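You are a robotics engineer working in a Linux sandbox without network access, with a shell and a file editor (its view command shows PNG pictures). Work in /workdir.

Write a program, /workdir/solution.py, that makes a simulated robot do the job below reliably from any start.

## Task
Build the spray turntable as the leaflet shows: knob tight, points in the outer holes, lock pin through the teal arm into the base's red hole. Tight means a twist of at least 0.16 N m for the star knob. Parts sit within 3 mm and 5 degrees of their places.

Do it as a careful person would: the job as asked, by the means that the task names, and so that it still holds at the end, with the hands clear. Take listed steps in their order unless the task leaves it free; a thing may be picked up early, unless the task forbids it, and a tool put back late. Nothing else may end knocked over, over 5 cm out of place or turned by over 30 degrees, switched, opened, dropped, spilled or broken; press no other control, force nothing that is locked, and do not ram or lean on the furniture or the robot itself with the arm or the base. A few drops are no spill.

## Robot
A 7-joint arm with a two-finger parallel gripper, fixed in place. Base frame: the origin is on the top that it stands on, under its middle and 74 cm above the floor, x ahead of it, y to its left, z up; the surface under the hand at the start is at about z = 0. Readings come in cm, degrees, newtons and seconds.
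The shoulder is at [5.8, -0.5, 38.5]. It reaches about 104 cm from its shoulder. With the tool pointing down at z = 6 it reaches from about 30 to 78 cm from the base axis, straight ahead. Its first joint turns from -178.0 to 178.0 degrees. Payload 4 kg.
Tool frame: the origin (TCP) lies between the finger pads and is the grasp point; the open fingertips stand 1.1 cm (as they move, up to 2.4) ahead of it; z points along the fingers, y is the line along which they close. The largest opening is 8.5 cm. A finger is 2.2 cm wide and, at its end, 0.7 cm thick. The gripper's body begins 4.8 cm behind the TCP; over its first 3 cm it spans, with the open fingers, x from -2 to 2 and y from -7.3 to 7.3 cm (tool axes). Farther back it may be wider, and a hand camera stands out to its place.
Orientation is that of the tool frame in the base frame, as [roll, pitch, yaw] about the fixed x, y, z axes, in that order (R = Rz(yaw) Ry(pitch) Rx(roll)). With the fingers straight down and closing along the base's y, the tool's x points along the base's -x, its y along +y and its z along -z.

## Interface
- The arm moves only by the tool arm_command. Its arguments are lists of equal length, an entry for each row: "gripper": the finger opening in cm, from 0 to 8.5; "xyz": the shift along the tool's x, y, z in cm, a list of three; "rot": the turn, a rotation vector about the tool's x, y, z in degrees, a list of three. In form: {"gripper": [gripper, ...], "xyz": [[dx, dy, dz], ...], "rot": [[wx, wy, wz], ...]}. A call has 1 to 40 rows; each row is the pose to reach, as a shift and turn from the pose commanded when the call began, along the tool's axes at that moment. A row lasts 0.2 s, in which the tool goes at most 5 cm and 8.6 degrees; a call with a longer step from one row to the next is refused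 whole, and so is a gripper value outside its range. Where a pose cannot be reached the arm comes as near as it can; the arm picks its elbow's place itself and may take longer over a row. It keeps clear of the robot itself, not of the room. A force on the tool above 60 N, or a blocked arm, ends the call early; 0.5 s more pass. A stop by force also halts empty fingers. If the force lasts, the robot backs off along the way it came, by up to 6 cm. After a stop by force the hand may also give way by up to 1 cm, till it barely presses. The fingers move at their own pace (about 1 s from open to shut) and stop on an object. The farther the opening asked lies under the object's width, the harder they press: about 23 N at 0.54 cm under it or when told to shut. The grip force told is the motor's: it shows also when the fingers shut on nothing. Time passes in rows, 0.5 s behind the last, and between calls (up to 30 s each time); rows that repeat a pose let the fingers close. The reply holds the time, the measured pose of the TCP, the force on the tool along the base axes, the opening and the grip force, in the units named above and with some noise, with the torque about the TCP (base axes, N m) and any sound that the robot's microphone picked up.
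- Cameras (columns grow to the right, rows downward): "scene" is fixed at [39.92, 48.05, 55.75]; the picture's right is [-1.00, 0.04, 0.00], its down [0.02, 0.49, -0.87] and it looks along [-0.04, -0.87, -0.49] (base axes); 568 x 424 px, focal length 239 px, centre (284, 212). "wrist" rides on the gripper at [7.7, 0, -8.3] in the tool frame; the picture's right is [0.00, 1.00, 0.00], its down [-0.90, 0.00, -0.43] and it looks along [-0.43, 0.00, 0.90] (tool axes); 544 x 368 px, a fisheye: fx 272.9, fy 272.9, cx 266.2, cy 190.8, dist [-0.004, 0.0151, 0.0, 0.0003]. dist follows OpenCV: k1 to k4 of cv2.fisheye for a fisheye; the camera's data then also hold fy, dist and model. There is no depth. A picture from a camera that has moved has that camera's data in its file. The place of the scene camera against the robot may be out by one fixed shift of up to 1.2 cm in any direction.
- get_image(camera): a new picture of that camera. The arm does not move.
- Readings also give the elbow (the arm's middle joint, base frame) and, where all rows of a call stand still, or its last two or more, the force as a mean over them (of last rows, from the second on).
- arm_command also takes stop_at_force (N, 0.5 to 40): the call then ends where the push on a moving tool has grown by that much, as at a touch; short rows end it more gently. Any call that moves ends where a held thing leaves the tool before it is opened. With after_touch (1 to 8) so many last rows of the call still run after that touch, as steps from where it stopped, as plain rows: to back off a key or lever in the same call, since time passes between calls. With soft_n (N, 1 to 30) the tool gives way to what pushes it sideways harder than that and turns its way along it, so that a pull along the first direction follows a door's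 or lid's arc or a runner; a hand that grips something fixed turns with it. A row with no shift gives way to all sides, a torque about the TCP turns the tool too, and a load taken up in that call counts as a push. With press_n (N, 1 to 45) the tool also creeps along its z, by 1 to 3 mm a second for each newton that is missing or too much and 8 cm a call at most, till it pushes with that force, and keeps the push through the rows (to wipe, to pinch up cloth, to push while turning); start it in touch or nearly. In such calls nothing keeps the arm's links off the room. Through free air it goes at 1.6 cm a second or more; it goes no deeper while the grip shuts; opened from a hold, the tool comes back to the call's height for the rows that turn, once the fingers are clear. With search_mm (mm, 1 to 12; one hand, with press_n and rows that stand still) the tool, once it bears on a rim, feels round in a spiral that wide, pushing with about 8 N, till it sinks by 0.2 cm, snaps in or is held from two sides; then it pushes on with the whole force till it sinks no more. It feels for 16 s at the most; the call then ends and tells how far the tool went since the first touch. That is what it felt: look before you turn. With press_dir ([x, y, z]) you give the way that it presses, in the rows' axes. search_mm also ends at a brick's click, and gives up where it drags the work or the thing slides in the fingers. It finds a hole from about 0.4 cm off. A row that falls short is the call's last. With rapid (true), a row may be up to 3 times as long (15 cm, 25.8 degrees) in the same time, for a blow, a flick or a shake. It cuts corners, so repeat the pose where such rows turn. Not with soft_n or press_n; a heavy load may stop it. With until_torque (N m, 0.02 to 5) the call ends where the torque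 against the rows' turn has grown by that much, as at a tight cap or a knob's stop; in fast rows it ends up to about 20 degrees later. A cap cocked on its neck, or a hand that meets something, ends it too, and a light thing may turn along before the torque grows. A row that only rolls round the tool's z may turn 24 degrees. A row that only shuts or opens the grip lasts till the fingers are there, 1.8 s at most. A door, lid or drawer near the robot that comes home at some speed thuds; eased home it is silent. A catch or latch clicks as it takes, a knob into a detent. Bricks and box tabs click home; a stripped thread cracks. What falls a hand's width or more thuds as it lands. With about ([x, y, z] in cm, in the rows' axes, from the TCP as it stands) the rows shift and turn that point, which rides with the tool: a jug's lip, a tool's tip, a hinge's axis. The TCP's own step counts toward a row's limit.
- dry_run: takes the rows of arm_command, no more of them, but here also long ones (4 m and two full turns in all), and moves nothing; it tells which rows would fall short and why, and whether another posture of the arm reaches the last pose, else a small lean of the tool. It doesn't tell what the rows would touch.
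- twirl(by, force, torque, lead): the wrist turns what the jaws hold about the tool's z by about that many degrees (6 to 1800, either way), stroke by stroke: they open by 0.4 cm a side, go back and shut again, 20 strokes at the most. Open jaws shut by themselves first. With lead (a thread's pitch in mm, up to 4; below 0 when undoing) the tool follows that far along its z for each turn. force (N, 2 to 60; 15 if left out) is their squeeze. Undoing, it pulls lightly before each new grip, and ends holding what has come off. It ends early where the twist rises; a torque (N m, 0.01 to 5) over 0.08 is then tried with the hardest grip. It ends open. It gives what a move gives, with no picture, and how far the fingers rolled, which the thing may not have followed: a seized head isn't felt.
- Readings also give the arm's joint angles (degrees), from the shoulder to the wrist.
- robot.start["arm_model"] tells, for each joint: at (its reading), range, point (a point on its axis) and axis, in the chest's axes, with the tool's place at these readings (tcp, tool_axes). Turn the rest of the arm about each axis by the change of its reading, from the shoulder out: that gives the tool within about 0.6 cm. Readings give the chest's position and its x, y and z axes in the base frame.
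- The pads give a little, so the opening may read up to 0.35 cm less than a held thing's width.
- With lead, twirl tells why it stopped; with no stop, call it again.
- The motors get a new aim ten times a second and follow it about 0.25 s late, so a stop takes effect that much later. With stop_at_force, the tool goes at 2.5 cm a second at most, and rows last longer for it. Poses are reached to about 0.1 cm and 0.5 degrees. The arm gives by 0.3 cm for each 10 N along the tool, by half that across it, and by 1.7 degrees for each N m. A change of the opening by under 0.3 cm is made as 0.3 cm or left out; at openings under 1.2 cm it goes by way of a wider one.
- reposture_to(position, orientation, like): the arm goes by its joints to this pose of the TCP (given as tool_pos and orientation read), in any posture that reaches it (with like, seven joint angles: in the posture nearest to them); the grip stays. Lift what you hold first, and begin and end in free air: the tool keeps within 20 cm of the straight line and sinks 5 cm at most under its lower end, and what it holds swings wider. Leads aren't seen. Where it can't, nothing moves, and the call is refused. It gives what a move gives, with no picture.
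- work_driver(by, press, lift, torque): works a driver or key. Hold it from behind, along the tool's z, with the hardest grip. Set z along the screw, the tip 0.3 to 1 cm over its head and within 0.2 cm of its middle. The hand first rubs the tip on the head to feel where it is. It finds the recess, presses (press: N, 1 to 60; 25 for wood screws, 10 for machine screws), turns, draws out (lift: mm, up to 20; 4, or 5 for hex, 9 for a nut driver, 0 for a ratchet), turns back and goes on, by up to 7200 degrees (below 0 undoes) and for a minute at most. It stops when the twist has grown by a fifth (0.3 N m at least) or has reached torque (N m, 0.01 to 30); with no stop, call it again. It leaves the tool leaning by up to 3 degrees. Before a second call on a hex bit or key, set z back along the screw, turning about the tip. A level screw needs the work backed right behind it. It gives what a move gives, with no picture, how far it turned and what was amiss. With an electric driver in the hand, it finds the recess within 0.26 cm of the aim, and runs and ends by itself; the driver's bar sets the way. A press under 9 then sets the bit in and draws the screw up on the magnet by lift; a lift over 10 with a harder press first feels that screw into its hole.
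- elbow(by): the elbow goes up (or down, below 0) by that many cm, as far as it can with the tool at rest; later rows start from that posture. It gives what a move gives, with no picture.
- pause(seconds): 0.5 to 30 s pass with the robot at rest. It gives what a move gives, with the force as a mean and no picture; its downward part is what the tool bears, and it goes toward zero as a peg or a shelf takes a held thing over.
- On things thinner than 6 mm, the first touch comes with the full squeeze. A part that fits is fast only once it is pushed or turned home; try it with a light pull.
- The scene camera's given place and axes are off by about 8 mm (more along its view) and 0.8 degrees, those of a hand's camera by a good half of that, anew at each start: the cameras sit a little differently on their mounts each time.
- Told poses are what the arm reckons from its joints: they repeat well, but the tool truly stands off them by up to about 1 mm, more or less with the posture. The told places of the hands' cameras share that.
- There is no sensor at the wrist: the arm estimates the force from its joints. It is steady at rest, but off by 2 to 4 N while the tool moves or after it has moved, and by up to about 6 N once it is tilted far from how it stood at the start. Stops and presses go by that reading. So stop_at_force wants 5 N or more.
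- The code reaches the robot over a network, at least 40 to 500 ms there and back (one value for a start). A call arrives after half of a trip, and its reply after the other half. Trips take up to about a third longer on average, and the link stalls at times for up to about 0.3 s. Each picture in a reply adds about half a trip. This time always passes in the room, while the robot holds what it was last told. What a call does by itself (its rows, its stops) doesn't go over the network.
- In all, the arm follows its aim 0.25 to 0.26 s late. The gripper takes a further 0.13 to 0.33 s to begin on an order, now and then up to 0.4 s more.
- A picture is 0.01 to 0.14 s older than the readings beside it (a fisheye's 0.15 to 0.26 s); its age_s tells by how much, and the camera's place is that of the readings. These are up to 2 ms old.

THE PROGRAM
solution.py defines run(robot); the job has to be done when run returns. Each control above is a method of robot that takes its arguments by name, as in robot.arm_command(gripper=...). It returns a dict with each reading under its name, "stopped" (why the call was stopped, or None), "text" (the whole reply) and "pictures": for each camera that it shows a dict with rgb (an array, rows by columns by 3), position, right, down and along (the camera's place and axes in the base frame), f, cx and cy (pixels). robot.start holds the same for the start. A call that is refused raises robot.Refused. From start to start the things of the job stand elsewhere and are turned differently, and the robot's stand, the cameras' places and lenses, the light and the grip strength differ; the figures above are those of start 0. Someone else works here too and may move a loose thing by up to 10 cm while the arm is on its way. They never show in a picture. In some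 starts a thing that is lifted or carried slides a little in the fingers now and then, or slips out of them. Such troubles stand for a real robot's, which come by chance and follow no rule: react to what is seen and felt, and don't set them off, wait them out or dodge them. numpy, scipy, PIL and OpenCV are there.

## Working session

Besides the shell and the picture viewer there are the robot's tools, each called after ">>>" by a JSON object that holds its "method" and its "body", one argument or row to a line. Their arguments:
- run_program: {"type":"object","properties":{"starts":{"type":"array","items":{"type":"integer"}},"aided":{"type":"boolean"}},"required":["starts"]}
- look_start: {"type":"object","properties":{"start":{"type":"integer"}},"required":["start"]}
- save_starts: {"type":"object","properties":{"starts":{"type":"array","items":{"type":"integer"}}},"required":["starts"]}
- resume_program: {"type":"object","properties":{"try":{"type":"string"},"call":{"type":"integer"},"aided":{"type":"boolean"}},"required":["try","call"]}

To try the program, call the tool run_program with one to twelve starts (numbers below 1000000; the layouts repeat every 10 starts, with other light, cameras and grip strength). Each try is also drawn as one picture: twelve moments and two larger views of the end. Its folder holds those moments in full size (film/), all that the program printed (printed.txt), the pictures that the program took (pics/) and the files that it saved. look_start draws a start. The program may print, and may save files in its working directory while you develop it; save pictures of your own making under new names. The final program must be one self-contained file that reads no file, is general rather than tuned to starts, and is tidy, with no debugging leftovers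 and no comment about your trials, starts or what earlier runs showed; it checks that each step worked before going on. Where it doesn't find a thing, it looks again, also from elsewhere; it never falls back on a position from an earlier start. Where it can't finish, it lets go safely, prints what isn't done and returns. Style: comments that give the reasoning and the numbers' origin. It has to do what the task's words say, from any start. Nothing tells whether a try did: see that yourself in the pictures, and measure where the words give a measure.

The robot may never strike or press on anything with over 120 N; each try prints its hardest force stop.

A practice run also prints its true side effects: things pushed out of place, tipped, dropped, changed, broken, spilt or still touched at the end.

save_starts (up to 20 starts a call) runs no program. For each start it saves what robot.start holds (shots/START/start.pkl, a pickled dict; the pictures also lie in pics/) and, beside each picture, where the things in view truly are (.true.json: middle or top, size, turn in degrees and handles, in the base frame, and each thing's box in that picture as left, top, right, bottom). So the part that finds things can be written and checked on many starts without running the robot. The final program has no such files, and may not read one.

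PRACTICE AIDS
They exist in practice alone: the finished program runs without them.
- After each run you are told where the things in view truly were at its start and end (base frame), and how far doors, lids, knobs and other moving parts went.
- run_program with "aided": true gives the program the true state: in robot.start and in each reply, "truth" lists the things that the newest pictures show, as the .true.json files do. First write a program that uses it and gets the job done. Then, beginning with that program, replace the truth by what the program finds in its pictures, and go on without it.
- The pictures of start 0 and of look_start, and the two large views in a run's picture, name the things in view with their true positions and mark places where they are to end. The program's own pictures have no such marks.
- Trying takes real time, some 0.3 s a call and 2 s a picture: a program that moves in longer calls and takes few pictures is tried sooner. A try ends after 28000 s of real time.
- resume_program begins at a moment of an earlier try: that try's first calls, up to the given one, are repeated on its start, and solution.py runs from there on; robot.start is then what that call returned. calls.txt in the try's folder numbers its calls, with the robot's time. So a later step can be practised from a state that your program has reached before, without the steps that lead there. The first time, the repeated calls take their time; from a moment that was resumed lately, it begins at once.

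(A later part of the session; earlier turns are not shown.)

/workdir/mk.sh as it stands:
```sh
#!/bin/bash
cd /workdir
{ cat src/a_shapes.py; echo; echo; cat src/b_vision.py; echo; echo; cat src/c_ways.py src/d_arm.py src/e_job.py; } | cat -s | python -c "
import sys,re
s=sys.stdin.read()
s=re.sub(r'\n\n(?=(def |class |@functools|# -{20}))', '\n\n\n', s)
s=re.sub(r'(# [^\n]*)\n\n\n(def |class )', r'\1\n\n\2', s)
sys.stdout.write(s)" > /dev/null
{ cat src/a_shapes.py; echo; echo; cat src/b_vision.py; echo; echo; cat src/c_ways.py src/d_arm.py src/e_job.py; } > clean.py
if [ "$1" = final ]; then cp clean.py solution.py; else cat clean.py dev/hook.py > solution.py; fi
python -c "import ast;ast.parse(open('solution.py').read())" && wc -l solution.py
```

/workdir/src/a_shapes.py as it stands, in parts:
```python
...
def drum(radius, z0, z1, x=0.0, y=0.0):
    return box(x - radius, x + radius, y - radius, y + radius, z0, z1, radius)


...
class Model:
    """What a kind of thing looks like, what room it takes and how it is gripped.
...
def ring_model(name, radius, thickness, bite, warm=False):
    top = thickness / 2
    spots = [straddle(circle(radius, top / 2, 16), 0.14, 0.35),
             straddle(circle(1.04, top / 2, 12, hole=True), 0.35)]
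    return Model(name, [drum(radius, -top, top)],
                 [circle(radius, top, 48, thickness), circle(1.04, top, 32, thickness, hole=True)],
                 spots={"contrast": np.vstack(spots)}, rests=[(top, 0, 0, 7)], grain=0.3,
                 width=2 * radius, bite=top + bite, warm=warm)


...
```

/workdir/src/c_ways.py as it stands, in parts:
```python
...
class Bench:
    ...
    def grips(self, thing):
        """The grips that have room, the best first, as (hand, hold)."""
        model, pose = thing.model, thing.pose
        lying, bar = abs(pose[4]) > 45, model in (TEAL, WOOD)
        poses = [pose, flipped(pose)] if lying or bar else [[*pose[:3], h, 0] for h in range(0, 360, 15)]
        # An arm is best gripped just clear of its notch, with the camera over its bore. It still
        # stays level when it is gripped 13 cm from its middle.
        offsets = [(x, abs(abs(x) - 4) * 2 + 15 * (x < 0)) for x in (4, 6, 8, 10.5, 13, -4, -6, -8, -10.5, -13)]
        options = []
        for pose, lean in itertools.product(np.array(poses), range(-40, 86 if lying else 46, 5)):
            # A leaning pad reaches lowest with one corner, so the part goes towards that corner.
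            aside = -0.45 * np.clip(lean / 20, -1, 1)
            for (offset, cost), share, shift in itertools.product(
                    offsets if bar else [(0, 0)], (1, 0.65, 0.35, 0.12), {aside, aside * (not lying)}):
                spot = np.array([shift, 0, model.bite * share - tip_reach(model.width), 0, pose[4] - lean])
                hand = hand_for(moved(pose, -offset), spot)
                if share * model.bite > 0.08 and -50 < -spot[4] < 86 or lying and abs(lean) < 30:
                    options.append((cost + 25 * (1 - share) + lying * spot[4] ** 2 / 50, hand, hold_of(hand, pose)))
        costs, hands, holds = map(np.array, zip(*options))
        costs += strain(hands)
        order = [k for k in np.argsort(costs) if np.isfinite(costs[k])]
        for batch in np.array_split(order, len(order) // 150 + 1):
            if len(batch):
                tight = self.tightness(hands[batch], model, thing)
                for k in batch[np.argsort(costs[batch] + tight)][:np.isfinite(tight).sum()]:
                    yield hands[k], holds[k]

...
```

```bash
cd /workdir && python - <<'E'
p='/workdir/src/a_shapes.py'; s=open(p).read()
s=s.replace("return Model(name, [drum(radius, -top, top)],","return Model(name, [drum(radius + 0.2, -top, top)],")
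open(p,'w').write(s)
p='/workdir/src/c_ways.py'; s=open(p).read()
s=s.replace("abs(abs(x) - 4) * 2 + 15 * (x < 0)","(abs(x) - 4) * 7 + 4 * max(-x, 0)")
s=s.replace("cost + 25 * (1 - share)","cost + 60 * (1 - share)")
open(p,'w').write(s)
E
./mk.sh; timeout 500 python -u t19.py 0 1 2 3 4 5 6 7 8 9 | grep -E "layout|arm|FAIL|race|cage|nylon" | cut -c1-150
```

```text
1420 solution.py
layout 0
  lower bearing race pick [ 72.3 -17.    3.3 270.   15. ] hold [ -0.3  -1.5 -15. ] n 6 6 zmax 12 place [ 51.8 -11.7   5.8 345.   15. ] fall 0.90 2.6s
  roller cage        pick [ 78.9 -25.5   3.4 285.   25. ] hold [ -0.5  -1.4 -25. ] n 6 6 zmax 12 place [ 51.7 -11.7   6.2 345.   25. ] fall 0.90 0.5s
  upper bearing race pick [ 80.1 -18.7   3.3  45.   20. ] hold [ -0.5  -1.5 -20. ] n 6 6 zmax 12 place [ 51.8 -11.7   6.7 345.   20. ] fall 0.90 0.5s
  teal arm           pick [ 61.2 -42.    2.5 311.    0. ] hold [ 4.  -1.6 -0. ] n 6 6 zmax 12 place [ 49.1  -8.8   7.  -46.    0. ] fall 0.00 0.2s
  wooden arm         pick [ 25.4  -2.2   2.7 312.  -15. ] hold [-3.5 -2.8 15. ] n 6 8 zmax 12 place [ 54.9  -8.8   7.2  44.  -15. ] fall 0.00 0.3s
  nylon washer       pick [ 71.  -24.2   3.5 285.    0. ] hold [ 0.  -1.7  0. ] n 6 6 zmax 12 place [ 51.9 -11.7   8.7 345.    0. ] fall 0.45 0.3s
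layout 1
  lower bearing race pick [58.4 46.2  3.3 90.  10. ] hold [ -0.2  -1.5 -10. ] n 6 6 zmax 12 place [35.  30.   5.8 45.  10. ] fall 0.90 0.9s
  roller cage        pick [67.6 40.6  3.3 90.  10. ] hold [ -0.2  -1.4 -10. ] n 6 6 zmax 12 place [35.  30.   6.2 45.  10. ] fall 0.90 0.4s
  upper bearing race pick [66.2 47.6  3.3 75.  15. ] hold [ -0.3  -1.5 -15. ] n 6 6 zmax 12 place [35.  30.   6.7 45.  15. ] fall 0.90 0.4s
  teal arm           pick [ 63.6  27.7   2.5 351.    0. ] hold [ 4.  -1.6 -0. ] n 6 6 zmax 12 place [ 31.6  32.2   7.  327.    0. ] fall 0.00 0.2s
  wooden arm         pick [  15.5   26.5    2.5 -180.     0. ] hold [10.5 -1.6  0. ] n 6 6 zmax 15 place [ 29.3  21.2   7.  417.    0. ] fall 0.00 0.3
  nylon washer       pick [59.7 39.1  3.5 90.   0. ] hold [ 0.  -1.7  0. ] n 6 6 zmax 12 place [35.  30.   8.7 45.   0. ] fall 0.45 0.3s
layout 2
  lower bearing race pick [ 52.2  13.3   3.3 330.    0. ] hold [ 0.  -1.5  0. ] n 6 6 zmax 12 place [28.6 41.   5.6 60.   0. ] fall 0.75 0.4s
  roller cage        pick [ 41.7  10.6   3.3 330.    0. ] hold [ 0.  -1.4  0. ] n 6 6 zmax 12 place [28.6 41.   6.  60.   0. ] fall 0.75 0.4s
  upper bearing race pick [ 47.7   6.6   3.3 330.    0. ] hold [ 0.  -1.5  0. ] n 6 6 zmax 12 place [28.6 41.   6.5 60.   0. ] fall 0.75 0.4s
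  teal arm           pick [ 29.8  13.6   2.5 268.    0. ] hold [ 4.  -1.6 -0. ] n 6 6 zmax 12 place [24.7 40.1  7.  13.   0. ] fall 0.00 0.2s
  wooden arm         pick [24.5 71.2  2.5 92.   5. ] hold [ 3.9 -1.9 -5. ] n 6 6 zmax 12 place [ 29.5  37.1   7.  103.    5. ] fall 0.00 0.2s
  nylon washer       pick [ 46.2  17.3   3.5 330.    0. ] hold [ 0.  -1.7  0. ] n 6 6 zmax 12 place [28.6 41.   8.7 60.   0. ] fall 0.45 0.3s
   FAIL painting point 4 [ 41.7  63.7   3.  105.    0. ]
layout 3
  lower bearing race pick [ 73.5 -28.9   3.3  30.   25. ] hold [ -0.4  -1.5 -25. ] n 6 6 zmax 12 place [ 45.3 -11.9   5.8 330.   25. ] fall 0.90 2.8s
  roller cage        pick [ 75.2 -39.5   3.6  15.   25. ] hold [ -0.5  -1.7 -25. ] n 6 6 zmax 12 place [ 45.2 -11.8   6.2 330.   25. ] fall 0.60 0.6s
  upper bearing race pick [ 79.8 -33.7   3.8 345.   20. ] hold [ -0.4  -2.  -20. ] n 6 6 zmax 12 place [ 45.3 -11.9   6.8 345.   20. ] fall 0.45 0.6s
  teal arm           pick [ 56.6 -37.1   2.5 319.   -5. ] hold [ 4.1 -1.2  5. ] n 6 6 zmax 12 place [ 42.2 -14.2   7.   33.   -5. ] fall 0.00 0.2s
  wooden arm         pick [ 24.    1.2   2.7 297.  -25. ] hold [-3.2 -3.5 25. ] n 6 6 zmax 12 place [ 47.9 -15.7   7.2 -57.  -25. ] fall 0.00 0.2s
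  nylon washer       pick [ 69.2 -34.5   3.5  30.    5. ] hold [-0.1 -1.7 -5. ] n 6 6 zmax 12 place [ 45.5 -12.    8.7 345.    5. ] fall 0.45 0.4s
layout 4
  lower bearing race pick [ 45.5  -8.    3.3 315.    0. ] hold [ 0.  -1.5  0. ] n 6 6 zmax 12 place [44.1 15.   5.6 15.   0. ] fall 0.75 0.5s
  roller cage        pick [ 34.8  -9.2   3.3 315.    0. ] hold [ 0.  -1.4  0. ] n 6 6 zmax 12 place [44.1 15.   6.  15.   0. ] fall 0.75 0.5s
  upper bearing race pick [ 40.2 -13.9   3.3 315.    0. ] hold [ 0.  -1.5  0. ] n 6 6 zmax 12 place [44.1 15.   6.5 15.   0. ] fall 0.75 0.5s
  teal arm           pick [ 18.5  -3.7   2.6  53.  -40. ] hold [-2.6 -4.4 40. ] n 6 8 zmax 12 place [ 47.3  18.6   7.1  49.  -40. ] fall 0.00 0.3s
  wooden arm         pick [54.8 42.8  2.5 33.   0. ] hold [ 4.  -1.6  0. ] n 6 6 zmax 15 place [ 41.1  17.6   7.  -41.    0. ] fall 0.00 0.3s
  nylon washer       pick [ 40.1  -3.2   3.5 330.    0. ] hold [ 0.  -1.7  0. ] n 6 6 zmax 12 place [44.1 15.   8.7 15.   0. ] fall 0.45 0.3s
layout 5
  lower bearing race pick [78.3 -9.4  3.3 30.  15. ] hold [ -0.3  -1.5 -15. ] n 6 6 zmax 12 place [44.9 -4.8  5.8  0.  15. ] fall 0.90 1.6s
  roller cage        pick [ 79.4 -20.1   3.4  30.   15. ] hold [ -0.3  -1.4 -15. ] n 6 6 zmax 12 place [45.  -4.8  6.2  0.  15. ] fall 0.90 0.6s
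  upper bearing race pick [ 84.1 -14.8   3.3  15.   20. ] hold [ -0.5  -1.5 -20. ] n 6 6 zmax 12 place [44.9 -4.8  6.7  0.  20. ] fall 0.90 0.6s
  teal arm           pick [ 68.4 -25.1   2.5 -47.    0. ] hold [ 4.  -1.6  0. ] n 6 6 zmax 12 place [ 44.   -0.9   7.  -75.    0. ] fall 0.00 0.2s
  wooden arm         pick [ 21.2  20.9   2.5 302.    0. ] hold [ 4.  -1.6 -0. ] n 6 6 zmax 12 place [41.1 -5.8  7.  15.   0. ] fall 0.00 0.2s
  nylon washer       pick [ 73.5 -14.8   3.5  45.    0. ] hold [ 0.  -1.7  0. ] n 6 6 zmax 12 place [45.  -4.8  8.7  0.   0. ] fall 0.45 0.4s
layout 6
  lower bearing race pick [76.3 -8.1  3.3 30.  10. ] hold [ -0.2  -1.5 -10. ] n 6 6 zmax 12 place [ 50.8  -7.    5.8 345.   10. ] fall 0.90 1.0s
  roller cage        pick [ 76.  -18.9   3.3  30.    5. ] hold [-0.1 -1.4 -5. ] n 6 6 zmax 12 place [ 50.8  -7.    6.2 345.    5. ] fall 0.90 0.5s
  upper bearing race pick [ 81.5 -14.2   3.3  30.   15. ] hold [ -0.3  -1.5 -15. ] n 6 6 zmax 12 place [ 50.7  -7.    6.7 345.   15. ] fall 0.90 0.5s
  teal arm           pick [ 63.9 -32.    2.5 325.    0. ] hold [ 4.  -1.6 -0. ] n 6 6 zmax 12 place [47.3 -8.9  7.  28.   0. ] fall 0.00 0.2s
  wooden arm         pick [ 24.7  18.1   2.5 316.    0. ] hold [ 4.  -1.6 -0. ] n 6 6 zmax 12 place [ 48.9  -3.5   7.  298.    0. ] fall 0.00 0.2s
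  nylon washer       pick [ 70.8 -12.8   3.5  30.    0. ] hold [ 0.  -1.7  0. ] n 6 6 zmax 12 place [ 50.8  -7.    8.7 345.    0. ] fall 0.45 0.3s
layout 7
  lower bearing race pick [71.8 -7.9  3.3 75.   0. ] hold [ 0.  -1.5  0. ] n 6 6 zmax 12 place [46.9 -2.6  5.6  0.   0. ] fall 0.75 0.5s
  roller cage        pick [ 78.7 -16.1   3.4 285.   15. ] hold [ -0.3  -1.4 -15. ] n 6 6 zmax 12 place [46.9 -2.6  6.2  0.  15. ] fall 0.90 0.5s
  upper bearing race pick [79.7 -9.   3.3 45.  15. ] hold [ -0.3  -1.5 -15. ] n 6 6 zmax 12 place [46.8 -2.6  6.7  0.  15. ] fall 0.90 0.5s
  teal arm           pick [ 62.7 -24.7   2.5 302.    0. ] hold [ 4.  -1.6 -0. ] n 6 6 zmax 12 place [46.5 -6.6  7.  84.   0. ] fall 0.00 0.2s
  wooden arm         pick [ 22.1  14.6   2.7 312.  -30. ] hold [-3.  -3.8 30. ] n 6 6 zmax 12 place [ 51.4  -3.1   7.2 354.  -30. ] fall 0.00 0.2s
  nylon washer       pick [ 70.8 -15.    3.5 270.    0. ] hold [ 0.  -1.7  0. ] n 6 6 zmax 12 place [46.9 -2.6  8.7  0.   0. ] fall 0.45 0.3s
layout 8
  lower bearing race pick [ 76.2 -16.7   3.3  30.   15. ] hold [ -0.3  -1.5 -15. ] n 6 6 zmax 12 place [44.6 -2.4  5.8  0.  15. ] fall 0.90 1.9s
  roller cage        pick [ 80.6 -26.6   3.6  30.   35. ] hold [ -0.4  -1.7 -35. ] n 6 6 zmax 12 place [ 44.3  -2.    6.3 315.   35. ] fall 0.75 0.4s
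  upper bearing race pick [ 83.5 -19.2   3.3 300.   35. ] hold [ -0.4  -1.5 -35. ] n 6 6 zmax 12 place [ 44.4  -2.1   6.7 315.   35. ] fall 0.90 0.4s
  teal arm           pick [ 68.7 -33.6   2.5 319.    0. ] hold [-4.  -1.6 -0. ] n 6 6 zmax 12 place [ 47.7  -5.    7.  -41.    0. ] fall 0.00 0.2s
  wooden arm         pick [ 24.1  12.6   2.8 141.   20. ] hold [  3.3  -3.2 -20. ] n 6 8 zmax 15 place [41.9 -5.6  7.3 49.  20. ] fall 0.00 0.5s
  nylon washer       pick [ 73.6 -23.4   3.5  60.    0. ] hold [ 0.  -1.7  0. ] n 6 6 zmax 12 place [44.7 -2.4  8.7  0.   0. ] fall 0.45 0.3s
layout 9
  lower bearing race pick [ 66.5 -21.    3.3 270.    0. ] hold [ 0.  -1.5  0. ] n 6 6 zmax 12 place [ 44.3 -18.    5.6 330.    0. ] fall 0.75 0.6s
  roller cage        pick [ 73.3 -29.3   3.3 285.   10. ] hold [ -0.2  -1.4 -10. ] n 6 6 zmax 12 place [ 44.3 -18.    6.2 330.   10. ] fall 0.90 0.5s
  upper bearing race pick [ 74.4 -22.2   3.3 270.    5. ] hold [-0.1 -1.5 -5. ] n 6 6 zmax 12 place [ 44.3 -18.    6.5 330.    5. ] fall 0.75 0.6s
  teal arm           pick [ 54.4 -43.3   2.5 307.    0. ] hold [ 4.  -1.6 -0. ] n 6 6 zmax 12 place [ 41.9 -21.2   7.   53.    0. ] fall 0.00 0.2s
  wooden arm         pick [ 26.2  -1.5   2.7 320.  -15. ] hold [-3.5 -2.8 15. ] n 6 8 zmax 12 place [ 47.6 -20.5   7.2 323.  -15. ] fall 0.00 0.3s
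  nylon washer       pick [ 65.4 -28.1   3.5 285.    0. ] hold [ 0.  -1.7  0. ] n 6 6 zmax 12 place [ 44.3 -18.    8.7 330.    0. ] fall 0.45 0.4s
```

>>> {"method": "run_program", "body": {
  "starts": [30,35,36],
  "aided": true
}}

```text
start 30: the program ran to its end; ended at 487 s after 339 calls; force stops 0; side effects: tt knob is still touched; picture: runs/011_start30/film.png
truly, at the start (base frame, cm): turntable base middle [51.9, -11.7, 4.1], turned -46.0 degrees; bearing race middle [80.2, -18.6, 1.8], turned 170.0 degrees; roller cage middle [78.9, -25.6, 1.9], turned 170.0 degrees; bearing race middle [72.3, -17.1, 1.8], turned 170.0 degrees; lower cross arm middle [63.8, -45.0, 0.9], turned 131.0 degrees; upper cross arm middle [22.6, 0.9, 0.9], turned 132.0 degrees; nylon washer middle [71.0, -24.2, 1.8], turned 170.0 degrees; lock pin middle [35.2, 8.0, 4.4], turned 150.0 degrees; painting point middle [47.8, 7.6, 3.7], turned 150.0 degrees; painting point middle [44.8, 2.4, 3.7], turned 150.0 degrees; painting point middle [43.0, 10.4, 3.7], turned 150.0 degrees; painting point middle [40.0, 5.2, 3.7], turned 150.0 degrees; star knob middle [38.2, 13.2, 3.8], turned 150.0 degrees; point block middle [41.5, 7.8, 1.2], turned 150.0 degrees
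truly, at the end (base frame, cm): turntable base middle [51.9, -11.7, 4.1], turned -46.0 degrees; lower cross arm middle [51.9, -11.7, 5.4], turned 133.0 degrees; upper cross arm middle [51.9, -11.7, 5.4], turned -137.0 degrees; nylon washer middle [51.9, -11.7, 6.5], turned -147.0 degrees; lock pin middle [35.2, 8.0, 4.4], turned 150.0 degrees; painting point middle [47.8, 7.6, 3.7], turned 150.0 degrees; painting point middle [44.8, 2.4, 3.7], turned 150.0 degrees; painting point middle [43.0, 10.4, 3.7], turned 150.0 degrees; painting point middle [40.0, 5.2, 3.7], turned 150.0 degrees; star knob middle [59.8, -21.0, 24.8], turned 86.0 degrees; bearing board middle [75.6, -21.4, 0.8], turned 170.0 degrees; leaflet middle [26.7, -35.9, 13.3], turned 123.0 degrees; point block middle [41.5, 7.8, 1.2], turned 150.0 degrees
roller cage: there is no way to take the roller cage to its place
roller cage: there is no way to take the roller cage to its place
wooden arm: the wooden arm is not found twice in the same place
star knob: the star knob doesn't go in
star knob: the star knob doesn't go in
star knob: the star knob doesn't sit in the fingers as it did
star knob: the base is not where it was
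star knob: the base is not where it was
star knob: the base is not where it was
Stopped: the star knob could not be fitted.
Not done: star knob, lock pin, painting point 1, painting point 2, painting point 3, painting point 4.
real 899

start 35: the program ran to its end; ended at 387 s after 281 calls; force stops 0; side effects: tt knob is still touched; picture: runs/011_start35/film.png
truly, at the start (base frame, cm): turntable base middle [45.0, -4.8, 4.1], turned -75.0 degrees; bearing race middle [84.2, -14.8, 1.8], turned 138.0 degrees; roller cage middle [79.4, -20.1, 1.9], turned 138.0 degrees; bearing race middle [78.3, -9.4, 1.8], turned 138.0 degrees; lower cross arm middle [71.1, -28.0, 0.9], turned -47.0 degrees; upper cross arm middle [23.3, 17.5, 0.9], turned 122.0 degrees; nylon washer middle [73.5, -14.8, 1.8], turned 138.0 degrees; lock pin middle [36.8, 26.9, 4.4], turned 170.0 degrees; painting point middle [48.7, 31.0, 3.7], turned 170.0 degrees; painting point middle [47.7, 25.1, 3.7], turned 170.0 degrees; painting point middle [24.6, 38.9, 2.8], turned 155.0 degrees; painting point middle [42.3, 26.0, 3.7], turned 170.0 degrees; star knob middle [37.9, 32.8, 3.8], turned 170.0 degrees; leaflet middle [28.4, -24.1, 13.3], turned 137.0 degrees; bearing board middle [78.9, -14.8, 0.8], turned 138.0 degrees
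truly, at the end (base frame, cm): turntable base middle [45.0, -4.8, 4.1], turned -75.0 degrees; lower cross arm middle [45.0, -4.8, 5.4], turned 82.0 degrees; upper cross arm middle [45.0, -4.8, 5.4], turned 172.0 degrees; nylon washer middle [45.0, -4.8, 6.5], turned 92.0 degrees; lock pin middle [36.8, 26.9, 4.4], turned 170.0 degrees; painting point middle [48.7, 31.0, 3.7], turned 170.0 degrees; painting point middle [47.7, 25.1, 3.7], turned 170.0 degrees; painting point middle [24.6, 38.9, 2.8], turned 155.0 degrees; painting point middle [42.3, 26.0, 3.7], turned 170.0 degrees; star knob middle [54.0, -13.0, 24.8], turned 83.0 degrees; leaflet middle [28.4, -24.1, 13.3], turned 137.0 degrees; bearing board middle [78.8, -14.9, 0.8], turned 138.0 degrees
roller cage: the roller cage is not found twice in the same place
roller cage: the base is not where it was
roller cage: the base is not where it was
teal arm: stopped in row 5: the held thing left the tool; the commanded pose is now the measured one
  the teal arm has left the fingers
teal arm: the base is not where it was
teal arm: the base is not where it was
teal arm: the base is not where it was
star knob: the star knob doesn't sit in the fingers as it did
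star knob: the star knob doesn't sit in the fingers as it did
star knob: the star knob doesn't sit in the fingers as it did
star knob: the base is not where it was
star knob: the base is not where it was
star knob: the base is not where it was
Stopped: the star knob could not be fitted.
Not done: star knob, lock pin, painting point 1, painting point 2, painting point 3, painting point 4.
real 654

start 36: the program ran to its end; ended at 315 s after 206 calls; force stops 0; side effects: tt knob is still touched; picture: runs/011_start36/film.png
truly, at the start (base frame, cm): turntable base middle [50.8, -7.0, 4.1], turned 28.0 degrees; bearing race middle [81.5, -14.2, 1.8], turned 131.0 degrees; roller cage middle [76.0, -18.9, 1.9], turned 131.0 degrees; bearing race middle [76.3, -8.1, 1.8], turned 131.0 degrees; lower cross arm middle [67.2, -34.3, 0.9], turned 145.0 degrees; upper cross arm middle [27.6, 15.3, 0.9], turned 136.0 degrees; nylon washer middle [70.8, -12.8, 1.8], turned 131.0 degrees; lock pin middle [39.2, 23.3, 4.4], turned 110.0 degrees; painting point middle [48.6, 14.9, 3.7], turned 110.0 degrees; painting point middle [42.9, 12.9, 3.7], turned 110.0 degrees; painting point middle [46.7, 20.1, 3.7], turned 110.0 degrees; painting point middle [41.0, 18.1, 3.7], turned 110.0 degrees; star knob middle [44.8, 25.3, 3.8], turned 110.0 degrees; leaflet middle [30.3, -32.0, 13.3], turned 130.0 degrees
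truly, at the end (base frame, cm): turntable base middle [50.8, -7.0, 4.1], turned 28.0 degrees; lower cross arm middle [50.8, -7.0, 5.4], turned -152.0 degrees; upper cross arm middle [50.8, -7.0, 5.4], turned 119.0 degrees; nylon washer middle [50.8, -7.0, 6.5], turned 87.0 degrees; lock pin middle [39.2, 23.3, 4.4], turned 110.0 degrees; painting point middle [48.6, 14.9, 3.7], turned 110.0 degrees; painting point middle [42.9, 12.9, 3.7], turned 110.0 degrees; painting point middle [46.7, 20.1, 3.7], turned 110.0 degrees; painting point middle [41.0, 18.1, 3.7], turned 110.0 degrees; star knob middle [59.7, -15.5, 24.9], turned 21.0 degrees; bearing board middle [76.2, -13.5, 0.8], turned 131.0 degrees; leaflet middle [30.3, -32.0, 13.3], turned 130.0 degrees
star knob: the star knob doesn't sit in the fingers as it did
star knob: the star knob doesn't sit in the fingers as it did
star knob: the star knob doesn't sit in the fingers as it did
star knob: the star knob doesn't sit in the fingers as it did
star knob: the base is not where it was
star knob: the base is not where it was
Stopped: the star knob could not be fitted.
Not done: star knob, lock pin, painting point 1, painting point 2, painting point 3, painting point 4.
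real 565
```

```bash
cd /workdir && grep -v "pic " runs/011_start36/log.txt | cut -c1-210 | head -120
```

```text
  10 c2    repos {} [51.27, -5.14, 35.01] F [-0.3, 0.0, 0.9] o 8.53 [-8 16 -1 99  0 55  0] 
  27 c14 take_stock mount [-0.46  0.15 -0.47 -0.66 -0.26  0.33]
        base [50.84 -6.96 -0.   27.99  0.  ] err[ 0.04  0.04 -0.  ] a-0.0 tilt0
        bearing board [ 76.02 -13.51   0.   130.35  -0.  ] err[-0.18 -0.01  0.  ] a-0.6 tilt0
        point block [ 43.91  19.12  -0.   109.86   0.  ] err[ 0.01  0.02 -0.  ] a-0.1 tilt0
        teal arm [ 67.21 -34.3    0.9  145.1   -0.  ] err[0.01 0.   0.  ] a0.1 tilt0
        wooden arm [ 27.73  15.32   0.9  136.08  -0.  ] err[ 0.13  0.02 -0.  ] a0.1 tilt0
        star knob [44.88 25.28  4.6  22.02 -0.  ] err[ 0.08 -0.02  0.  ] tilt0
        lock pin [39.29 23.17  7.1   0.   -0.  ] err[ 0.09 -0.13 -0.  ] tilt0
        painting point [48.6  14.87  3.    0.   -0.  ] err[-0.   -0.03 -0.  ] tilt0
        painting point [42.94 12.9   3.    0.   -0.  ] err[ 0.04 -0.   -0.  ] tilt0
        painting point [41.09 18.05  3.    0.   -0.  ] err[ 0.09 -0.05 -0.  ] tilt0
        painting point [46.73 19.95  3.    0.   -0.  ] err[ 0.03 -0.15 -0.  ] tilt0
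        nylon washer [ 70.9  -12.82   1.8    0.    -0.  ] err[ 0.1  -0.02  0.  ] tilt0
        bearing race [ 81.63 -14.25   1.8    0.    -0.  ] err[ 0.13 -0.05  0.  ] tilt0
        bearing race [76.45 -8.16  1.8   0.   -0.  ] err[ 0.15 -0.06  0.  ] tilt0
        roller cage [ 76.15 -18.98   1.85   0.     0.  ] err[ 0.15 -0.08 -0.05] tilt0
        leaflet [ 38.46 -24.9    0.   398.29   0.  ] (4s)
  27 c16 plan bearing race hand [76.42 -8.18  3.28 30.   10.  ] hold [ -0.23   0.    -1.46   0.   -10.  ] n6 
  41 c19 spot bearing race 0.12 [76.33 -8.13  1.8  30.   -0.  ] err[ 0.03 -0.03  0.  ] tilt0 
  43 c21 spot bearing race 0.06 [76.38 -8.09  1.8  30.    0.  ] err[0.08 0.01 0.  ] tilt0 
  47 c23    arm_c {'stop_at_force': 10} [76.35, -8.12, 3.23] F [0.1, 0.1, 1.0] o 5.32 [-13  74 -11  50   4  50  39] 
  49 c24 pick [ -0.22   0.    -1.45  -0.   -10.1 ] o3.92 
  53 c27 measure_hold [-0.31 -0.01 -1.41 -0.   -9.93] [ 50.72  -6.86  10.47 -15.21   0.31] err[ 0.02 -0.06 -0.03] tilt1 
  53 c27 aim [50.88 -6.98 -0.   28.12  0.  ] err[ 0.08  0.02 -0.  ] a0.1 tilt0 
  55 c29 measure_hold [-0.32 -0.02 -1.44 -0.   -8.97] [ 50.87  -6.96   8.93 -15.2    0.76] err[-0.03  0.04  0.03] tilt1 
  55 c29 aim [50.88 -6.95 -0.   28.09  0.  ] err[ 0.08  0.05 -0.  ] a0.1 tilt0 
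  56 c31 measure_hold [-0.32 -0.02 -1.44 -0.   -9.02] [ 50.92  -6.97   8.93 -14.82  -0.  ] err[0.02 0.03 0.03] tilt1 
  56 c31 aim [50.88 -6.95 -0.   28.11  0.  ] err[ 0.08  0.05 -0.  ] a0.1 tilt0 
  58 c33 measure_hold [-0.32 -0.02 -1.44 -0.   -9.01] [ 50.92  -6.99   9.04 -14.81  -0.01] err[0.02 0.01 0.04] tilt1 
  58 c33 aim [50.88 -6.96 -0.   28.12  0.  ] err[ 0.08  0.04 -0.  ] a0.1 tilt0 
  63 c35    arm_c {'stop_at_force': 7} [50.95, -6.96, 5.73] F [-0.8, 0.2, -1.2] o 3.88 [ -6  48   3 115  -8   8   0] 
  63 c35 insert True [  -0.03   -0.     -0.04 -360.3    -0.01] hand [ 50.98  -6.96   5.77 345.     9.01] 
  66 c38 confirm bearing race (np.float64(0.8916539278897372), array([ 50.91,  -6.97,   3.4 , -15.3 ,   0.  ]), array([ 50.86,  -6.96,   3.4 , -15.3 ,   0.  ])) [ 50.85  -6.96   4.26 -15.3   -0.01] err[ 0.05 -0
  66 c38 install =================== bearing race 
  66 c40 plan roller cage hand [ 76.14 -18.99   3.27  30.     5.  ] hold [-0.11 -0.   -1.42  0.   -5.  ] n6 
  71 c42 spot roller cage 0.16 [ 76.1  -18.83   1.85  30.    -0.  ] err[ 0.1   0.07 -0.05] tilt0 
  73 c44 spot roller cage 0.05 [ 76.15 -18.82   1.85  30.    -0.  ] err[ 0.15  0.08 -0.05] tilt0 
  76 c46    arm_c {'stop_at_force': 10} [76.18, -18.75, 3.28] F [-0.4, 0.6, 0.4] o 5.28 [-19  81  -9  31   5  65  45] 
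  78 c47 pick [-0.2  -0.   -1.46  0.   -5.1 ] o3.8 
  83 c50 measure_hold [-0.23  0.01 -1.48 -0.   -4.45] [ 50.79  -7.07  10.3  -14.71   0.51] err[ 0.09  0.03 -0.1 ] tilt0 
  83 c50 aim [50.89 -6.97 -0.   28.14  0.  ] err[ 0.09  0.03 -0.  ] a0.1 tilt0 
  84 c52 measure_hold [-0.26  0.03 -1.5   0.   -4.68] [ 50.94  -6.93   9.03 -15.21  -0.17] err[ 0.04 -0.03 -0.07] tilt1 
  84 c52 aim [50.85 -6.97 -0.   28.05  0.  ] err[ 0.05  0.03 -0.  ] a0.0 tilt0 
  86 c54 measure_hold [-0.27  0.03 -1.52  0.   -4.89] [ 50.9   -7.02   8.99 -15.22  -0.34] err[ 0.1  -0.02 -0.11] tilt1 
  86 c54 aim [50.88 -6.97 -0.   28.15  0.  ] err[ 0.08  0.03 -0.  ] a0.1 tilt0 
  88 c56 measure_hold [-0.3   0.02 -1.56  0.   -4.96] [ 50.79  -6.97   9.02 -14.71   0.03] err[ 0.09  0.03 -0.18] tilt0 
  88 c56 aim [50.88 -6.97 -0.   28.04  0.  ] err[ 0.08  0.03 -0.  ] a0.0 tilt0 
  92 c58    arm_c {'stop_at_force': 7} [51.08, -7.0, 8.21] F [0.6, -1.1, -0.5] o 3.8 [ -7  46   3 110  -6  19  -1] ["stopped in row 7: the force on the tool changed by as much as was asked; the commanded pose n
 103 c59    arm_c {'press_n': 8} [50.98, -7.06, 5.86] F [1.3, -0.3, 1.2] o 3.8 [ -8  49   2 111  -6  14  -1] ['the tool went since the first touch: [-0.08, -0.06, -0.04]', 'stopped in row 5: it sank and bears a
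 104 c60    arm_c {'stop_at_force': 7} [50.98, -7.04, 6.13] F [0.0, -0.3, 1.2] o 3.8 [ -7  48   3 111  -6  15  -1] 
 104 c60 insert True [  -0.06   -0.02   -0.05 -360.49    0.64] hand [ 51.04  -7.02   6.18 345.     4.96] 
 107 c63 confirm roller cage (np.float64(0.9323878721757368), array([ 51.11,  -6.99,   4.25, -15.49,   0.  ]), array([ 50.86,  -6.97,   3.85, -15.49,   0.  ])) [ 50.84  -6.98   4.55 -15.49   0.64] err[ 0.04 -0.
 107 c63 install =================== roller cage 
 107 c65 plan bearing race hand [ 81.58 -14.26   3.3   15.    15.  ] hold [ -0.34  -0.    -1.46   0.   -15.  ] n6 
 112 c67 spot bearing race 0.08 [ 81.58 -14.19   1.8   15.    -0.  ] err[0.08 0.01 0.  ] tilt0 
 114 c69 spot bearing race 0.06 [ 81.55 -14.24   1.8   15.    -0.  ] err[ 0.05 -0.04  0.  ] tilt0 
 118 c71    arm_c {'stop_at_force': 10} [81.47, -14.21, 3.3] F [0.8, -2.3, 1.3] o 5.28 [-16  79  -8  37   1  51  30] 
 120 c72 pick [ -0.41   0.    -1.45   0.   -15.2 ] o3.96 
 124 c75 measure_hold [ -0.42  -0.02  -1.45   0.   -15.54] [ 50.79  -7.08  10.54 -14.58  -0.58] err[-0.01  0.02  0.04] tilt0 
 124 c75 aim [50.87 -7.01 -0.   28.03  0.  ] err[ 0.07 -0.01 -0.  ] a0.0 tilt0 
 126 c77 measure_hold [ -0.42  -0.    -1.45   0.   -15.81] [ 50.89  -6.99   8.96 -15.04  -0.36] err[-0.01  0.01 -0.04] tilt0 
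 126 c77 aim [50.86 -6.97 -0.   28.1   0.  ] err[ 0.06  0.03 -0.  ] a0.1 tilt0 
 128 c79 measure_hold [ -0.41   0.01  -1.44   0.   -16.17] [ 50.93  -6.98   8.98 -15.05  -0.19] err[ 0.03  0.02 -0.02] tilt1 
 128 c79 aim [50.87 -6.97 -0.   28.03  0.  ] err[ 0.07  0.03 -0.  ] a0.0 tilt0 
 129 c81 measure_hold [ -0.41  -0.    -1.43   0.   -16.79] [ 50.85  -6.96   9.   -15.05  -0.79] err[ 0.05  0.04 -0.  ] tilt1 
 129 c81 aim [50.88 -6.97 -0.   28.1   0.  ] err[ 0.08  0.03 -0.  ] a0.1 tilt0 
 134 c83    arm_c {'stop_at_force': 7} [50.84, -6.95, 6.66] F [1.0, -2.3, 1.1] o 3.96 [ -7  47   1 123  -7  -6   0] 
 134 c83 insert True [  -0.03    0.01   -0.03 -359.98    0.11] hand [ 50.87  -6.96   6.69 345.    16.79] 
 136 c86 confirm bearing race (np.float64(0.9259946129538796), array([ 50.91,  -6.97,   4.3 , -14.98,   0.  ]), array([ 50.86,  -6.96,   4.3 , -14.98,   0.  ])) [ 50.86  -6.96   5.17 -14.98   0.11] err[-0.04  0
 136 c86 install =================== bearing race 
 136 c88 plan teal arm hand [ 63.93 -32.01   2.46 325.1    0.  ] hold [ 4.    0.   -1.56  0.    0.  ] n6 
 141 c90 spot teal arm 0.06 [ 67.27 -34.27   0.9  325.12   0.  ] err[ 0.07  0.03 -0.  ] a0.1 tilt0 
 143 c92 spot teal arm 0.03 [ 67.27 -34.3    0.9  325.12  -0.  ] err[0.07 0.   0.  ] a0.1 tilt0 
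 147 c94    arm_c {'stop_at_force': 10} [64.01, -31.98, 2.47] F [0.1, -0.5, 1.4] o 5.32 [-26  73   9  51 -10  57   0] 
 149 c95 pick [ 3.99 -0.   -1.58 -0.    0.1 ] o4.0 
 154 c98 measure_hold [ 3.99 -0.   -1.61 -0.06 -0.23] [50.9  -6.87 10.36 27.85 -0.72] err[ 0.    0.03 -0.04] a-0.2 tilt1 
 154 c98 aim [50.89 -6.95 -0.   27.95  0.  ] err[ 0.09  0.05 -0.  ] a-0.0 tilt0 
 156 c100 measure_hold [ 3.99 -0.   -1.62 -0.07 -0.22] [50.93 -6.94  9.72 27.88  0.28] err[ 0.03  0.06 -0.08] a-0.1 tilt1 
 156 c100 aim [50.88 -6.97 -0.   27.91  0.  ] err[ 0.08  0.03 -0.  ] a-0.1 tilt0 
 160 c102    arm_c {'stop_at_force': 7} [47.33, -8.86, 7.05] F [0.1, -0.6, 0.7] o 4.0 [-16  47  -4 111   8  22  33] 
 160 c102 insert True [-0.02 -0.02  0.05  0.02 -0.12] hand [47.35 -8.84  7.   27.98  0.22] 
 163 c105 confirm teal arm (np.float64(1.0), array([50.87, -6.96,  5.8 , 28.98,  0.  ]), array([50.87, -6.96,  5.4 , 28.98,  0.  ])) [50.86 -6.99  5.44 27.93 -0.12] err[0.06 0.01 0.04] a-0.1 tilt0 
 163 c105 install =================== teal arm 
 163 c107 plan wooden arm hand [ 24.85  18.1    2.46 316.08   0.  ] hold [ 4.    0.   -1.56  0.    0.  ] n6 
 169 c109 spot wooden arm 0.08 [ 27.7   15.25   0.9  316.09  -0.  ] err[ 0.1  -0.05 -0.  ] a0.1 tilt0 
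 171 c111 spot wooden arm 0.02 [ 27.7   15.26   0.9  316.09  -0.  ] err[ 0.1  -0.04 -0.  ] a0.1 tilt0 
 175 c113    arm_c {'stop_at_force': 10} [24.72, 18.04, 2.42] F [0.0, -2.3, 2.2] o 5.32 [ 35  54 -12 140 -36 -16 -51] 
 177 c114 pick [ 4.07  0.   -1.54 -0.   -0.2 ] o4.0 
 182 c117 measure_hold [ 4.05 -0.01 -1.56 -0.21 -0.27] [ 50.88  -7.05  10.29 -61.2   -0.33] err[ 0.08 -0.05 -0.01] a-0.2 tilt0 
 182 c117 aim [50.88 -7.02  5.4  27.95  0.  ] err[ 0.08 -0.02 -0.  ] a-0.1 tilt0 
 184 c119 measure_hold [ 4.04 -0.01 -1.56 -0.18 -0.27] [ 50.93  -6.97   9.67 -62.    -0.25] err[ 0.03  0.03 -0.03] a-0.0 tilt0 
 184 c119 aim [50.86 -7.01  5.4  27.96  0.  ] err[ 0.06 -0.01 -0.  ] a-0.0 tilt0 
 186 c121 measure_hold [ 4.04 -0.01 -1.56 -0.19 -0.24] [ 50.94  -7.06   9.72 -61.99   0.38] err[0.04 0.04 0.02] a0.0 tilt1 
 186 c121 aim [50.88 -7.02  5.4  27.94  0.  ] err[ 0.08 -0.02 -0.  ] a-0.1 tilt0 
 187 c123 measure_hold [ 4.04 -0.01 -1.56 -0.18 -0.26] [ 50.84  -7.04   9.71 -62.48  -0.11] err[ 0.04 -0.04  0.01] a-0.5 tilt0 
 187 c123 aim [50.87 -7.03  5.4  27.95  0.  ] err[ 0.07 -0.03 -0.  ] a-0.0 tilt0 
 191 c125    arm_c {'stop_at_force': 7} [48.98, -3.44, 7.77] F [-0.2, -0.6, 0.3] o 4.0 [  8  47  19 111 -33  27 -27] ["stopped in row 9: the force on the tool changed by as much as was asked; the commanded pose
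 200 c126    arm_c {'press_n': 8} [48.89, -3.45, 6.79] F [0.6, 0.3, 2.8] o 4.0 [  9  49  20 111 -33  25 -27] ['the tool went since the first touch: [-0.1, -0.01, -0.91]', 'stopped in row 5: it sank and bears ag
 201 c127    arm_c {'stop_at_force': 7} [48.89, -3.44, 6.97] F [-2.6, -1.3, 0.3] o 4.0 [  8  48  19 112 -33  24 -26] 
 201 c127 insert True [  -0.08    0.01    0.03 -359.32    0.74] hand [ 48.97  -3.45   6.94 298.13   0.26] 
 204 c130 confirm wooden arm (np.float64(0.8834388732910157), array([ 50.79,  -7.38,   5.8 , 295.45,  -0.  ]), array([ 50.89,  -7.04,   5.4 , 298.45,  -0.  ])) [ 50.84  -7.01   5.48 -61.37   0.74] err[ 0.04 -0.
 204 c130 install =================== wooden arm 
 204 c132 plan nylon washer hand [ 70.9  -12.82   3.54  30.     0.  ] hold [ 0.    0.   -1.74  0.    0.  ] n6 
 209 c134 spot nylon washer 0.02 [ 70.89 -12.81   1.8   30.     0.  ] err[ 0.09 -0.01  0.  ] tilt0 
 212 c136 spot nylon washer 0.05 [ 70.93 -12.77   1.8   30.     0.  ] err[0.13 0.03 0.  ] tilt0 
 215 c138    arm_c {'stop_at_force': 10} [70.94, -12.79, 3.55] F [0.4, -2.2, 2.3] o 5.72 [-11  71   2  53  -2  56  43] 
 217 c139 pick [-0.03  0.   -1.78  0.   -0.6 ] o4.32 
 221 c142 measure_hold [-0.15 -0.   -1.79  0.   -0.56] [ 50.77  -6.95   9.94 -14.92  -0.16] err[-0.03  0.05 -0.06] tilt0 
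 221 c142 aim [50.88 -6.97 -0.   28.98  0.  ] err[ 0.08  0.03 -0.  ] a1.0 tilt0 
 222 c144 measure_hold [-0.17 -0.01 -1.83  0.   -0.31] [ 50.94  -6.97   8.99 -14.93   0.08] err[ 0.04  0.03 -0.01] tilt0 
 222 c144 aim [50.86 -6.93 -0.   28.98  0.  ] err[ 0.06  0.07 -0.  ] a1.0 tilt0 
 224 c146 measure_hold [-0.18  0.01 -1.84  0.   -0.89] [ 50.86  -6.94   8.96 -15.43  -0.46] err[-0.04  0.06 -0.04] tilt1 
 224 c146 aim [50.88 -6.96 -0.   28.98  0.  ] err[ 0.08  0.04 -0.  ] a1.0 tilt0 
 226 c148 measure_hold [-0.2  -0.   -1.87  0.   -0.68] [ 50.93  -6.99   8.91 -14.89   0.26] err[-0.07  0.01 -0.09] tilt1 
 226 c148 aim [50.87 -6.96 -0.   28.98  0.  ] err[ 0.07  0.04 -0.  ] a1.0 tilt0 
 230 c150    arm_c {'stop_at_force': 7} [51.07, -6.96, 8.72] F [-0.2, -0.7, 2.2] o 4.32 [ -2  47  11 106 -16  29   8] 
 230 c150 insert True [   0.03    0.05    0.04 -359.8    -0.28] hand [ 51.04  -7.01   8.68 345.     0.68] 
 232 c153 confirm nylon washer (np.float64(1.0), array([ 50.86,  -6.97,   6.5 , -14.8 ,   0.  ]), array([ 50.86,  -6.97,   6.5 , -14.8 ,   0.  ])) [ 50.89  -6.91   6.84 -14.8   -0.28] err[0.09 0.09 0.34] tilt0 
 232 c153 install =================== nylon washer 
```

```bash
cd /workdir && cat runs/011_start36/log.txt | cut -c1-200 | awk '/=== nylon/{f=1} f' | grep -v "^   *[a-z].*err" | head -40; echo; grep -n -B3 -A8 "SETBACK" runs/011_start35/log.txt | grep -v "^[0-9]*-  *[a-z].*\(err\|none\)" | cut -c1-200 | head -90
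```

```text
 232 c153 install =================== nylon washer 
 232 c155 plan star knob hand [44.88 25.28  5.95 45.    0.  ] hold [ 0.    0.   -1.35  0.    0.  ] n6 
 238 c157   pic 44
 238 c157 spot star knob 0.10 [44.9  25.18  4.6  45.   -0.  ] err[ 0.1  -0.12  0.  ] tilt0 
 240 c159   pic 45
 240 c159 spot star knob 0.09 [44.9  25.27  4.6  45.   -0.  ] err[ 0.1  -0.03  0.  ] tilt0 
 243 c161    arm_c {'stop_at_force': 10} [44.83, 25.31, 5.94] F [-1.9, -0.9, 1.6] o 6.0 [ 33  51   0 103  -1  26  13] 
 245 c162 pick [ 0.03 -0.   -1.37 -0.    0.2 ] o4.67 
 250 c165   pic 46
 250 c165 SETBACK in measure_hold the star knob doesn't sit in the fingers as it did
 250 c165 SETBACK in aim the star knob doesn't sit in the fingers as it did
 250 c165 SETBACK in install the star knob doesn't sit in the fingers as it did
 256 c169   pic 47
 256 c169 SETBACK in measure_hold the star knob doesn't sit in the fingers as it did
 261 c173   pic 48
 261 c173 SETBACK in measure_hold the star knob doesn't sit in the fingers as it did
 267 c177   pic 49
 267 c177 measure_hold [-0.02  0.11 -1.38  0.    2.24] [ 61.11 -13.65  25.66 -33.95  12.21] err[ 0.15  0.06 -0.02] tilt10 
 272 c180   pic 50
 272 c180 measure_hold [ 0.01  0.09 -1.38  0.    3.19] [61.84 -1.5  25.58 26.09 13.3 ] err[0.01 0.09 0.01] tilt10 
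 279 c184   pic 51
 279 c184 SETBACK in measure_hold the star knob doesn't sit in the fingers as it did
 285 c188   pic 52
 285 c188 measure_hold [ 0.02 -0.01 -1.37 -0.    4.17] [62.99 -8.93 25.6  -9.24 14.13] err[ 0.08 -0.06  0.02] tilt10 
 290 c191   pic 53
 290 c191 measure_hold [ 0.03 -0.02 -1.39 -0.    4.27] [58.56  2.52 25.57 51.1  14.28] err[ 0.09  0.08 -0.01] tilt10 
 297 c195   pic 54
 297 c195 measure_hold [  0.34   0.01  -1.5   -0.   -11.69] [ 55.56 -18.8   25.65 -68.67  -1.56] err[ 0.15 -0.18 -0.05] tilt10 
 297 c195 SETBACK in take_stock the base is not where it was
 304 c199   pic 55
 304 c199 measure_hold [  0.33   0.02  -1.51  -0.   -11.44] [62.99 -3.47 25.58 15.92 -1.38] err[ 0.27  0.12 -0.12] tilt10 
 308 c202   pic 56
 308 c202 measure_hold [  0.29   0.02  -1.53  -0.   -11.18] [53.83  5.16 25.47 76.54 -1.62] err[ 0.03  0.14 -0.13] tilt10 
 315 c206   pic 57
 315 c206 measure_hold [  0.3    0.03  -1.53  -0.   -11.16] [ 59.96 -15.65  25.57 -43.86  -1.14] err[ 0.24 -0.14 -0.13] tilt10 
 315 c206 SETBACK in take_stock the base is not where it was

50-  75 c48 spot roller cage 0.04 [ 79.82 -20.26   1.85   0.     0.  ] err[ 0.42 -0.16 -0.05] tilt0 
51-  77 c50   pic 13
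52-  77 c50 spot roller cage 0.43 [ 79.43 -20.08   1.85   0.    -0.  ] err[ 0.03  0.02 -0.05] tilt0 
53:  77 c50 SETBACK in pick the roller cage is not found twice in the same place
54:  77 c50 SETBACK in install the roller cage is not found twice in the same place
55-  79 c52   pic 14
56-  79 c53   pic 15
57-  79 c54   pic 16
58:  79 c54 SETBACK in take_stock the base is not where it was
59-  81 c56   pic 17
60-  81 c57   pic 18
61-  81 c58   pic 19
62:  81 c58 SETBACK in take_stock the base is not where it was
63-  88 c62   pic 20
64-  92 c65   pic 21
65-  98 c69   pic 22
66-  98 c69 take_stock mount [ 0.24  0.4  -0.26 -0.09  0.21 -0.04]
69-        point block [ 42.77  28.87  -0.   170.17  -0.  ]
--
137- 177 c130    arm_c {'stop_at_force': 10} [68.32, -25.0, 2.48] F [-0.4, -1.0, 1.6] o 5.36 [-18  74  12  48 -14  59 -18] 
138- 179 c131 pick [ 4.02 -0.   -1.59  0.    0.1 ] o4.01 
139- 181 c133    arm_c {} [68.33, -25.07, 11.63] F [-0.7, 0.6, -0.4] o 1.01 [-18  66  13  48 -13  66 -19] ['stopped in row 5: the held thing left the tool; the commanded pose is now the measured one']
140: 181 c133 SETBACK in install stopped in row 5: the held thing left the tool; the commanded pose is now the measured one
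141- 182 c135   pic 40
142- 182 c136   pic 41
143- 182 c137   pic 42
144: 182 c137 SETBACK in take_stock the base is not where it was
145- 184 c139   pic 43
146- 184 c140   pic 44
147- 184 c141   pic 45
148: 184 c141 SETBACK in take_stock the base is not where it was
149- 191 c145   pic 46
150- 195 c148   pic 47
151- 201 c152   pic 48
152: 201 c152 SETBACK in take_stock the base is not where it was
153- 208 c156   pic 49
154- 212 c159   pic 50
155- 219 c163   pic 51
156- 219 c163 take_stock mount [ 0.24  0.4  -0.26 -0.09  0.21 -0.04]
159-        point block [ 42.72  28.85  -0.   170.36   0.  ]
--
237- 319 c236    arm_c {'stop_at_force': 10} [37.83, 33.04, 5.99] F [-0.3, -1.2, 1.4] o 5.97 [ 45  50  -1 104   1  25  -2] 
238- 321 c237 pick [-0.04  0.   -1.43  0.   -0.1 ] o4.67 
239- 327 c240   pic 71
240: 327 c240 SETBACK in measure_hold the star knob doesn't sit in the fingers as it did
241: 327 c240 SETBACK in aim the star knob doesn't sit in the fingers as it did
242: 327 c240 SETBACK in install the star knob doesn't sit in the fingers as it did
243- 332 c244   pic 72
244: 332 c244 SETBACK in measure_hold the star knob doesn't sit in the fingers as it did
245- 337 c248   pic 73
246: 337 c248 SETBACK in measure_hold the star knob doesn't sit in the fingers as it did
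247- 342 c252   pic 74
248- 342 c252 measure_hold [ 0.83 -0.04 -0.9   0.   -9.35] [ 55.9  -11.68  26.15 -31.99   0.85] err[ 0.61 -0.39  0.65] tilt10 
249- 347 c255   pic 75
250- 347 c255 measure_hold [ 0.77 -0.02 -0.94  0.   -7.79] [56.46  1.26 26.31 27.96  2.19] err[0.58 0.37 0.61] tilt10 
251- 353 c259   pic 76
252- 353 c259 measure_hold [ 0.88 -0.03 -0.9  -0.   -9.31] [ 44.47 -17.82  26.26 -92.22   0.51] err[-0.03 -0.83  0.66] tilt10 
253: 353 c259 SETBACK in take_stock the base is not where it was
254- 360 c263   pic 77
255- 360 c263 measure_hold [ 0.87 -0.07 -0.23  0.   -5.89] [57.81 -6.53 26.96 -7.21  4.47] err[ 0.67 -0.14  1.36] tilt10 
256- 364 c266   pic 78
257- 364 c266 measure_hold [ 0.89 -0.08 -0.23  0.   -6.88] [52.78  5.45 26.98 52.89  3.05] err[0.5  0.59 1.29] tilt10 
258- 370 c270   pic 79
259- 370 c270 measure_hold [ 0.99 -0.04 -0.18 -0.   -8.77] [ 49.99 -16.83  27.01 -67.21   1.4 ] err[ 0.2  -0.65  1.41] tilt10 
260: 370 c270 SETBACK in take_stock the base is not where it was
261- 376 c274   pic 80
262- 376 c274 measure_hold [  0.49  -0.09  -0.89   0.   -26.78] [ 57.07  -1.    26.25  17.55 -16.57] err[ 0.15 -0.07  0.68] tilt10 
263- 381 c277   pic 81
264- 381 c277 measure_hold [  0.49   0.03  -0.86  -0.   -27.04] [ 47.56   7.45  26.24  78.01 -16.93] err[0.01 0.12 0.67] tilt10 
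265- 387 c281   pic 82
266- 387 c281 measure_hold [  0.53  -0.    -0.87  -0.   -26.86] [ 54.33 -13.34  26.2  -42.   -16.87] err[ 0.16 -0.18  0.63] tilt10 
267: 387 c281 SETBACK in take_stock the base is not where it was
```

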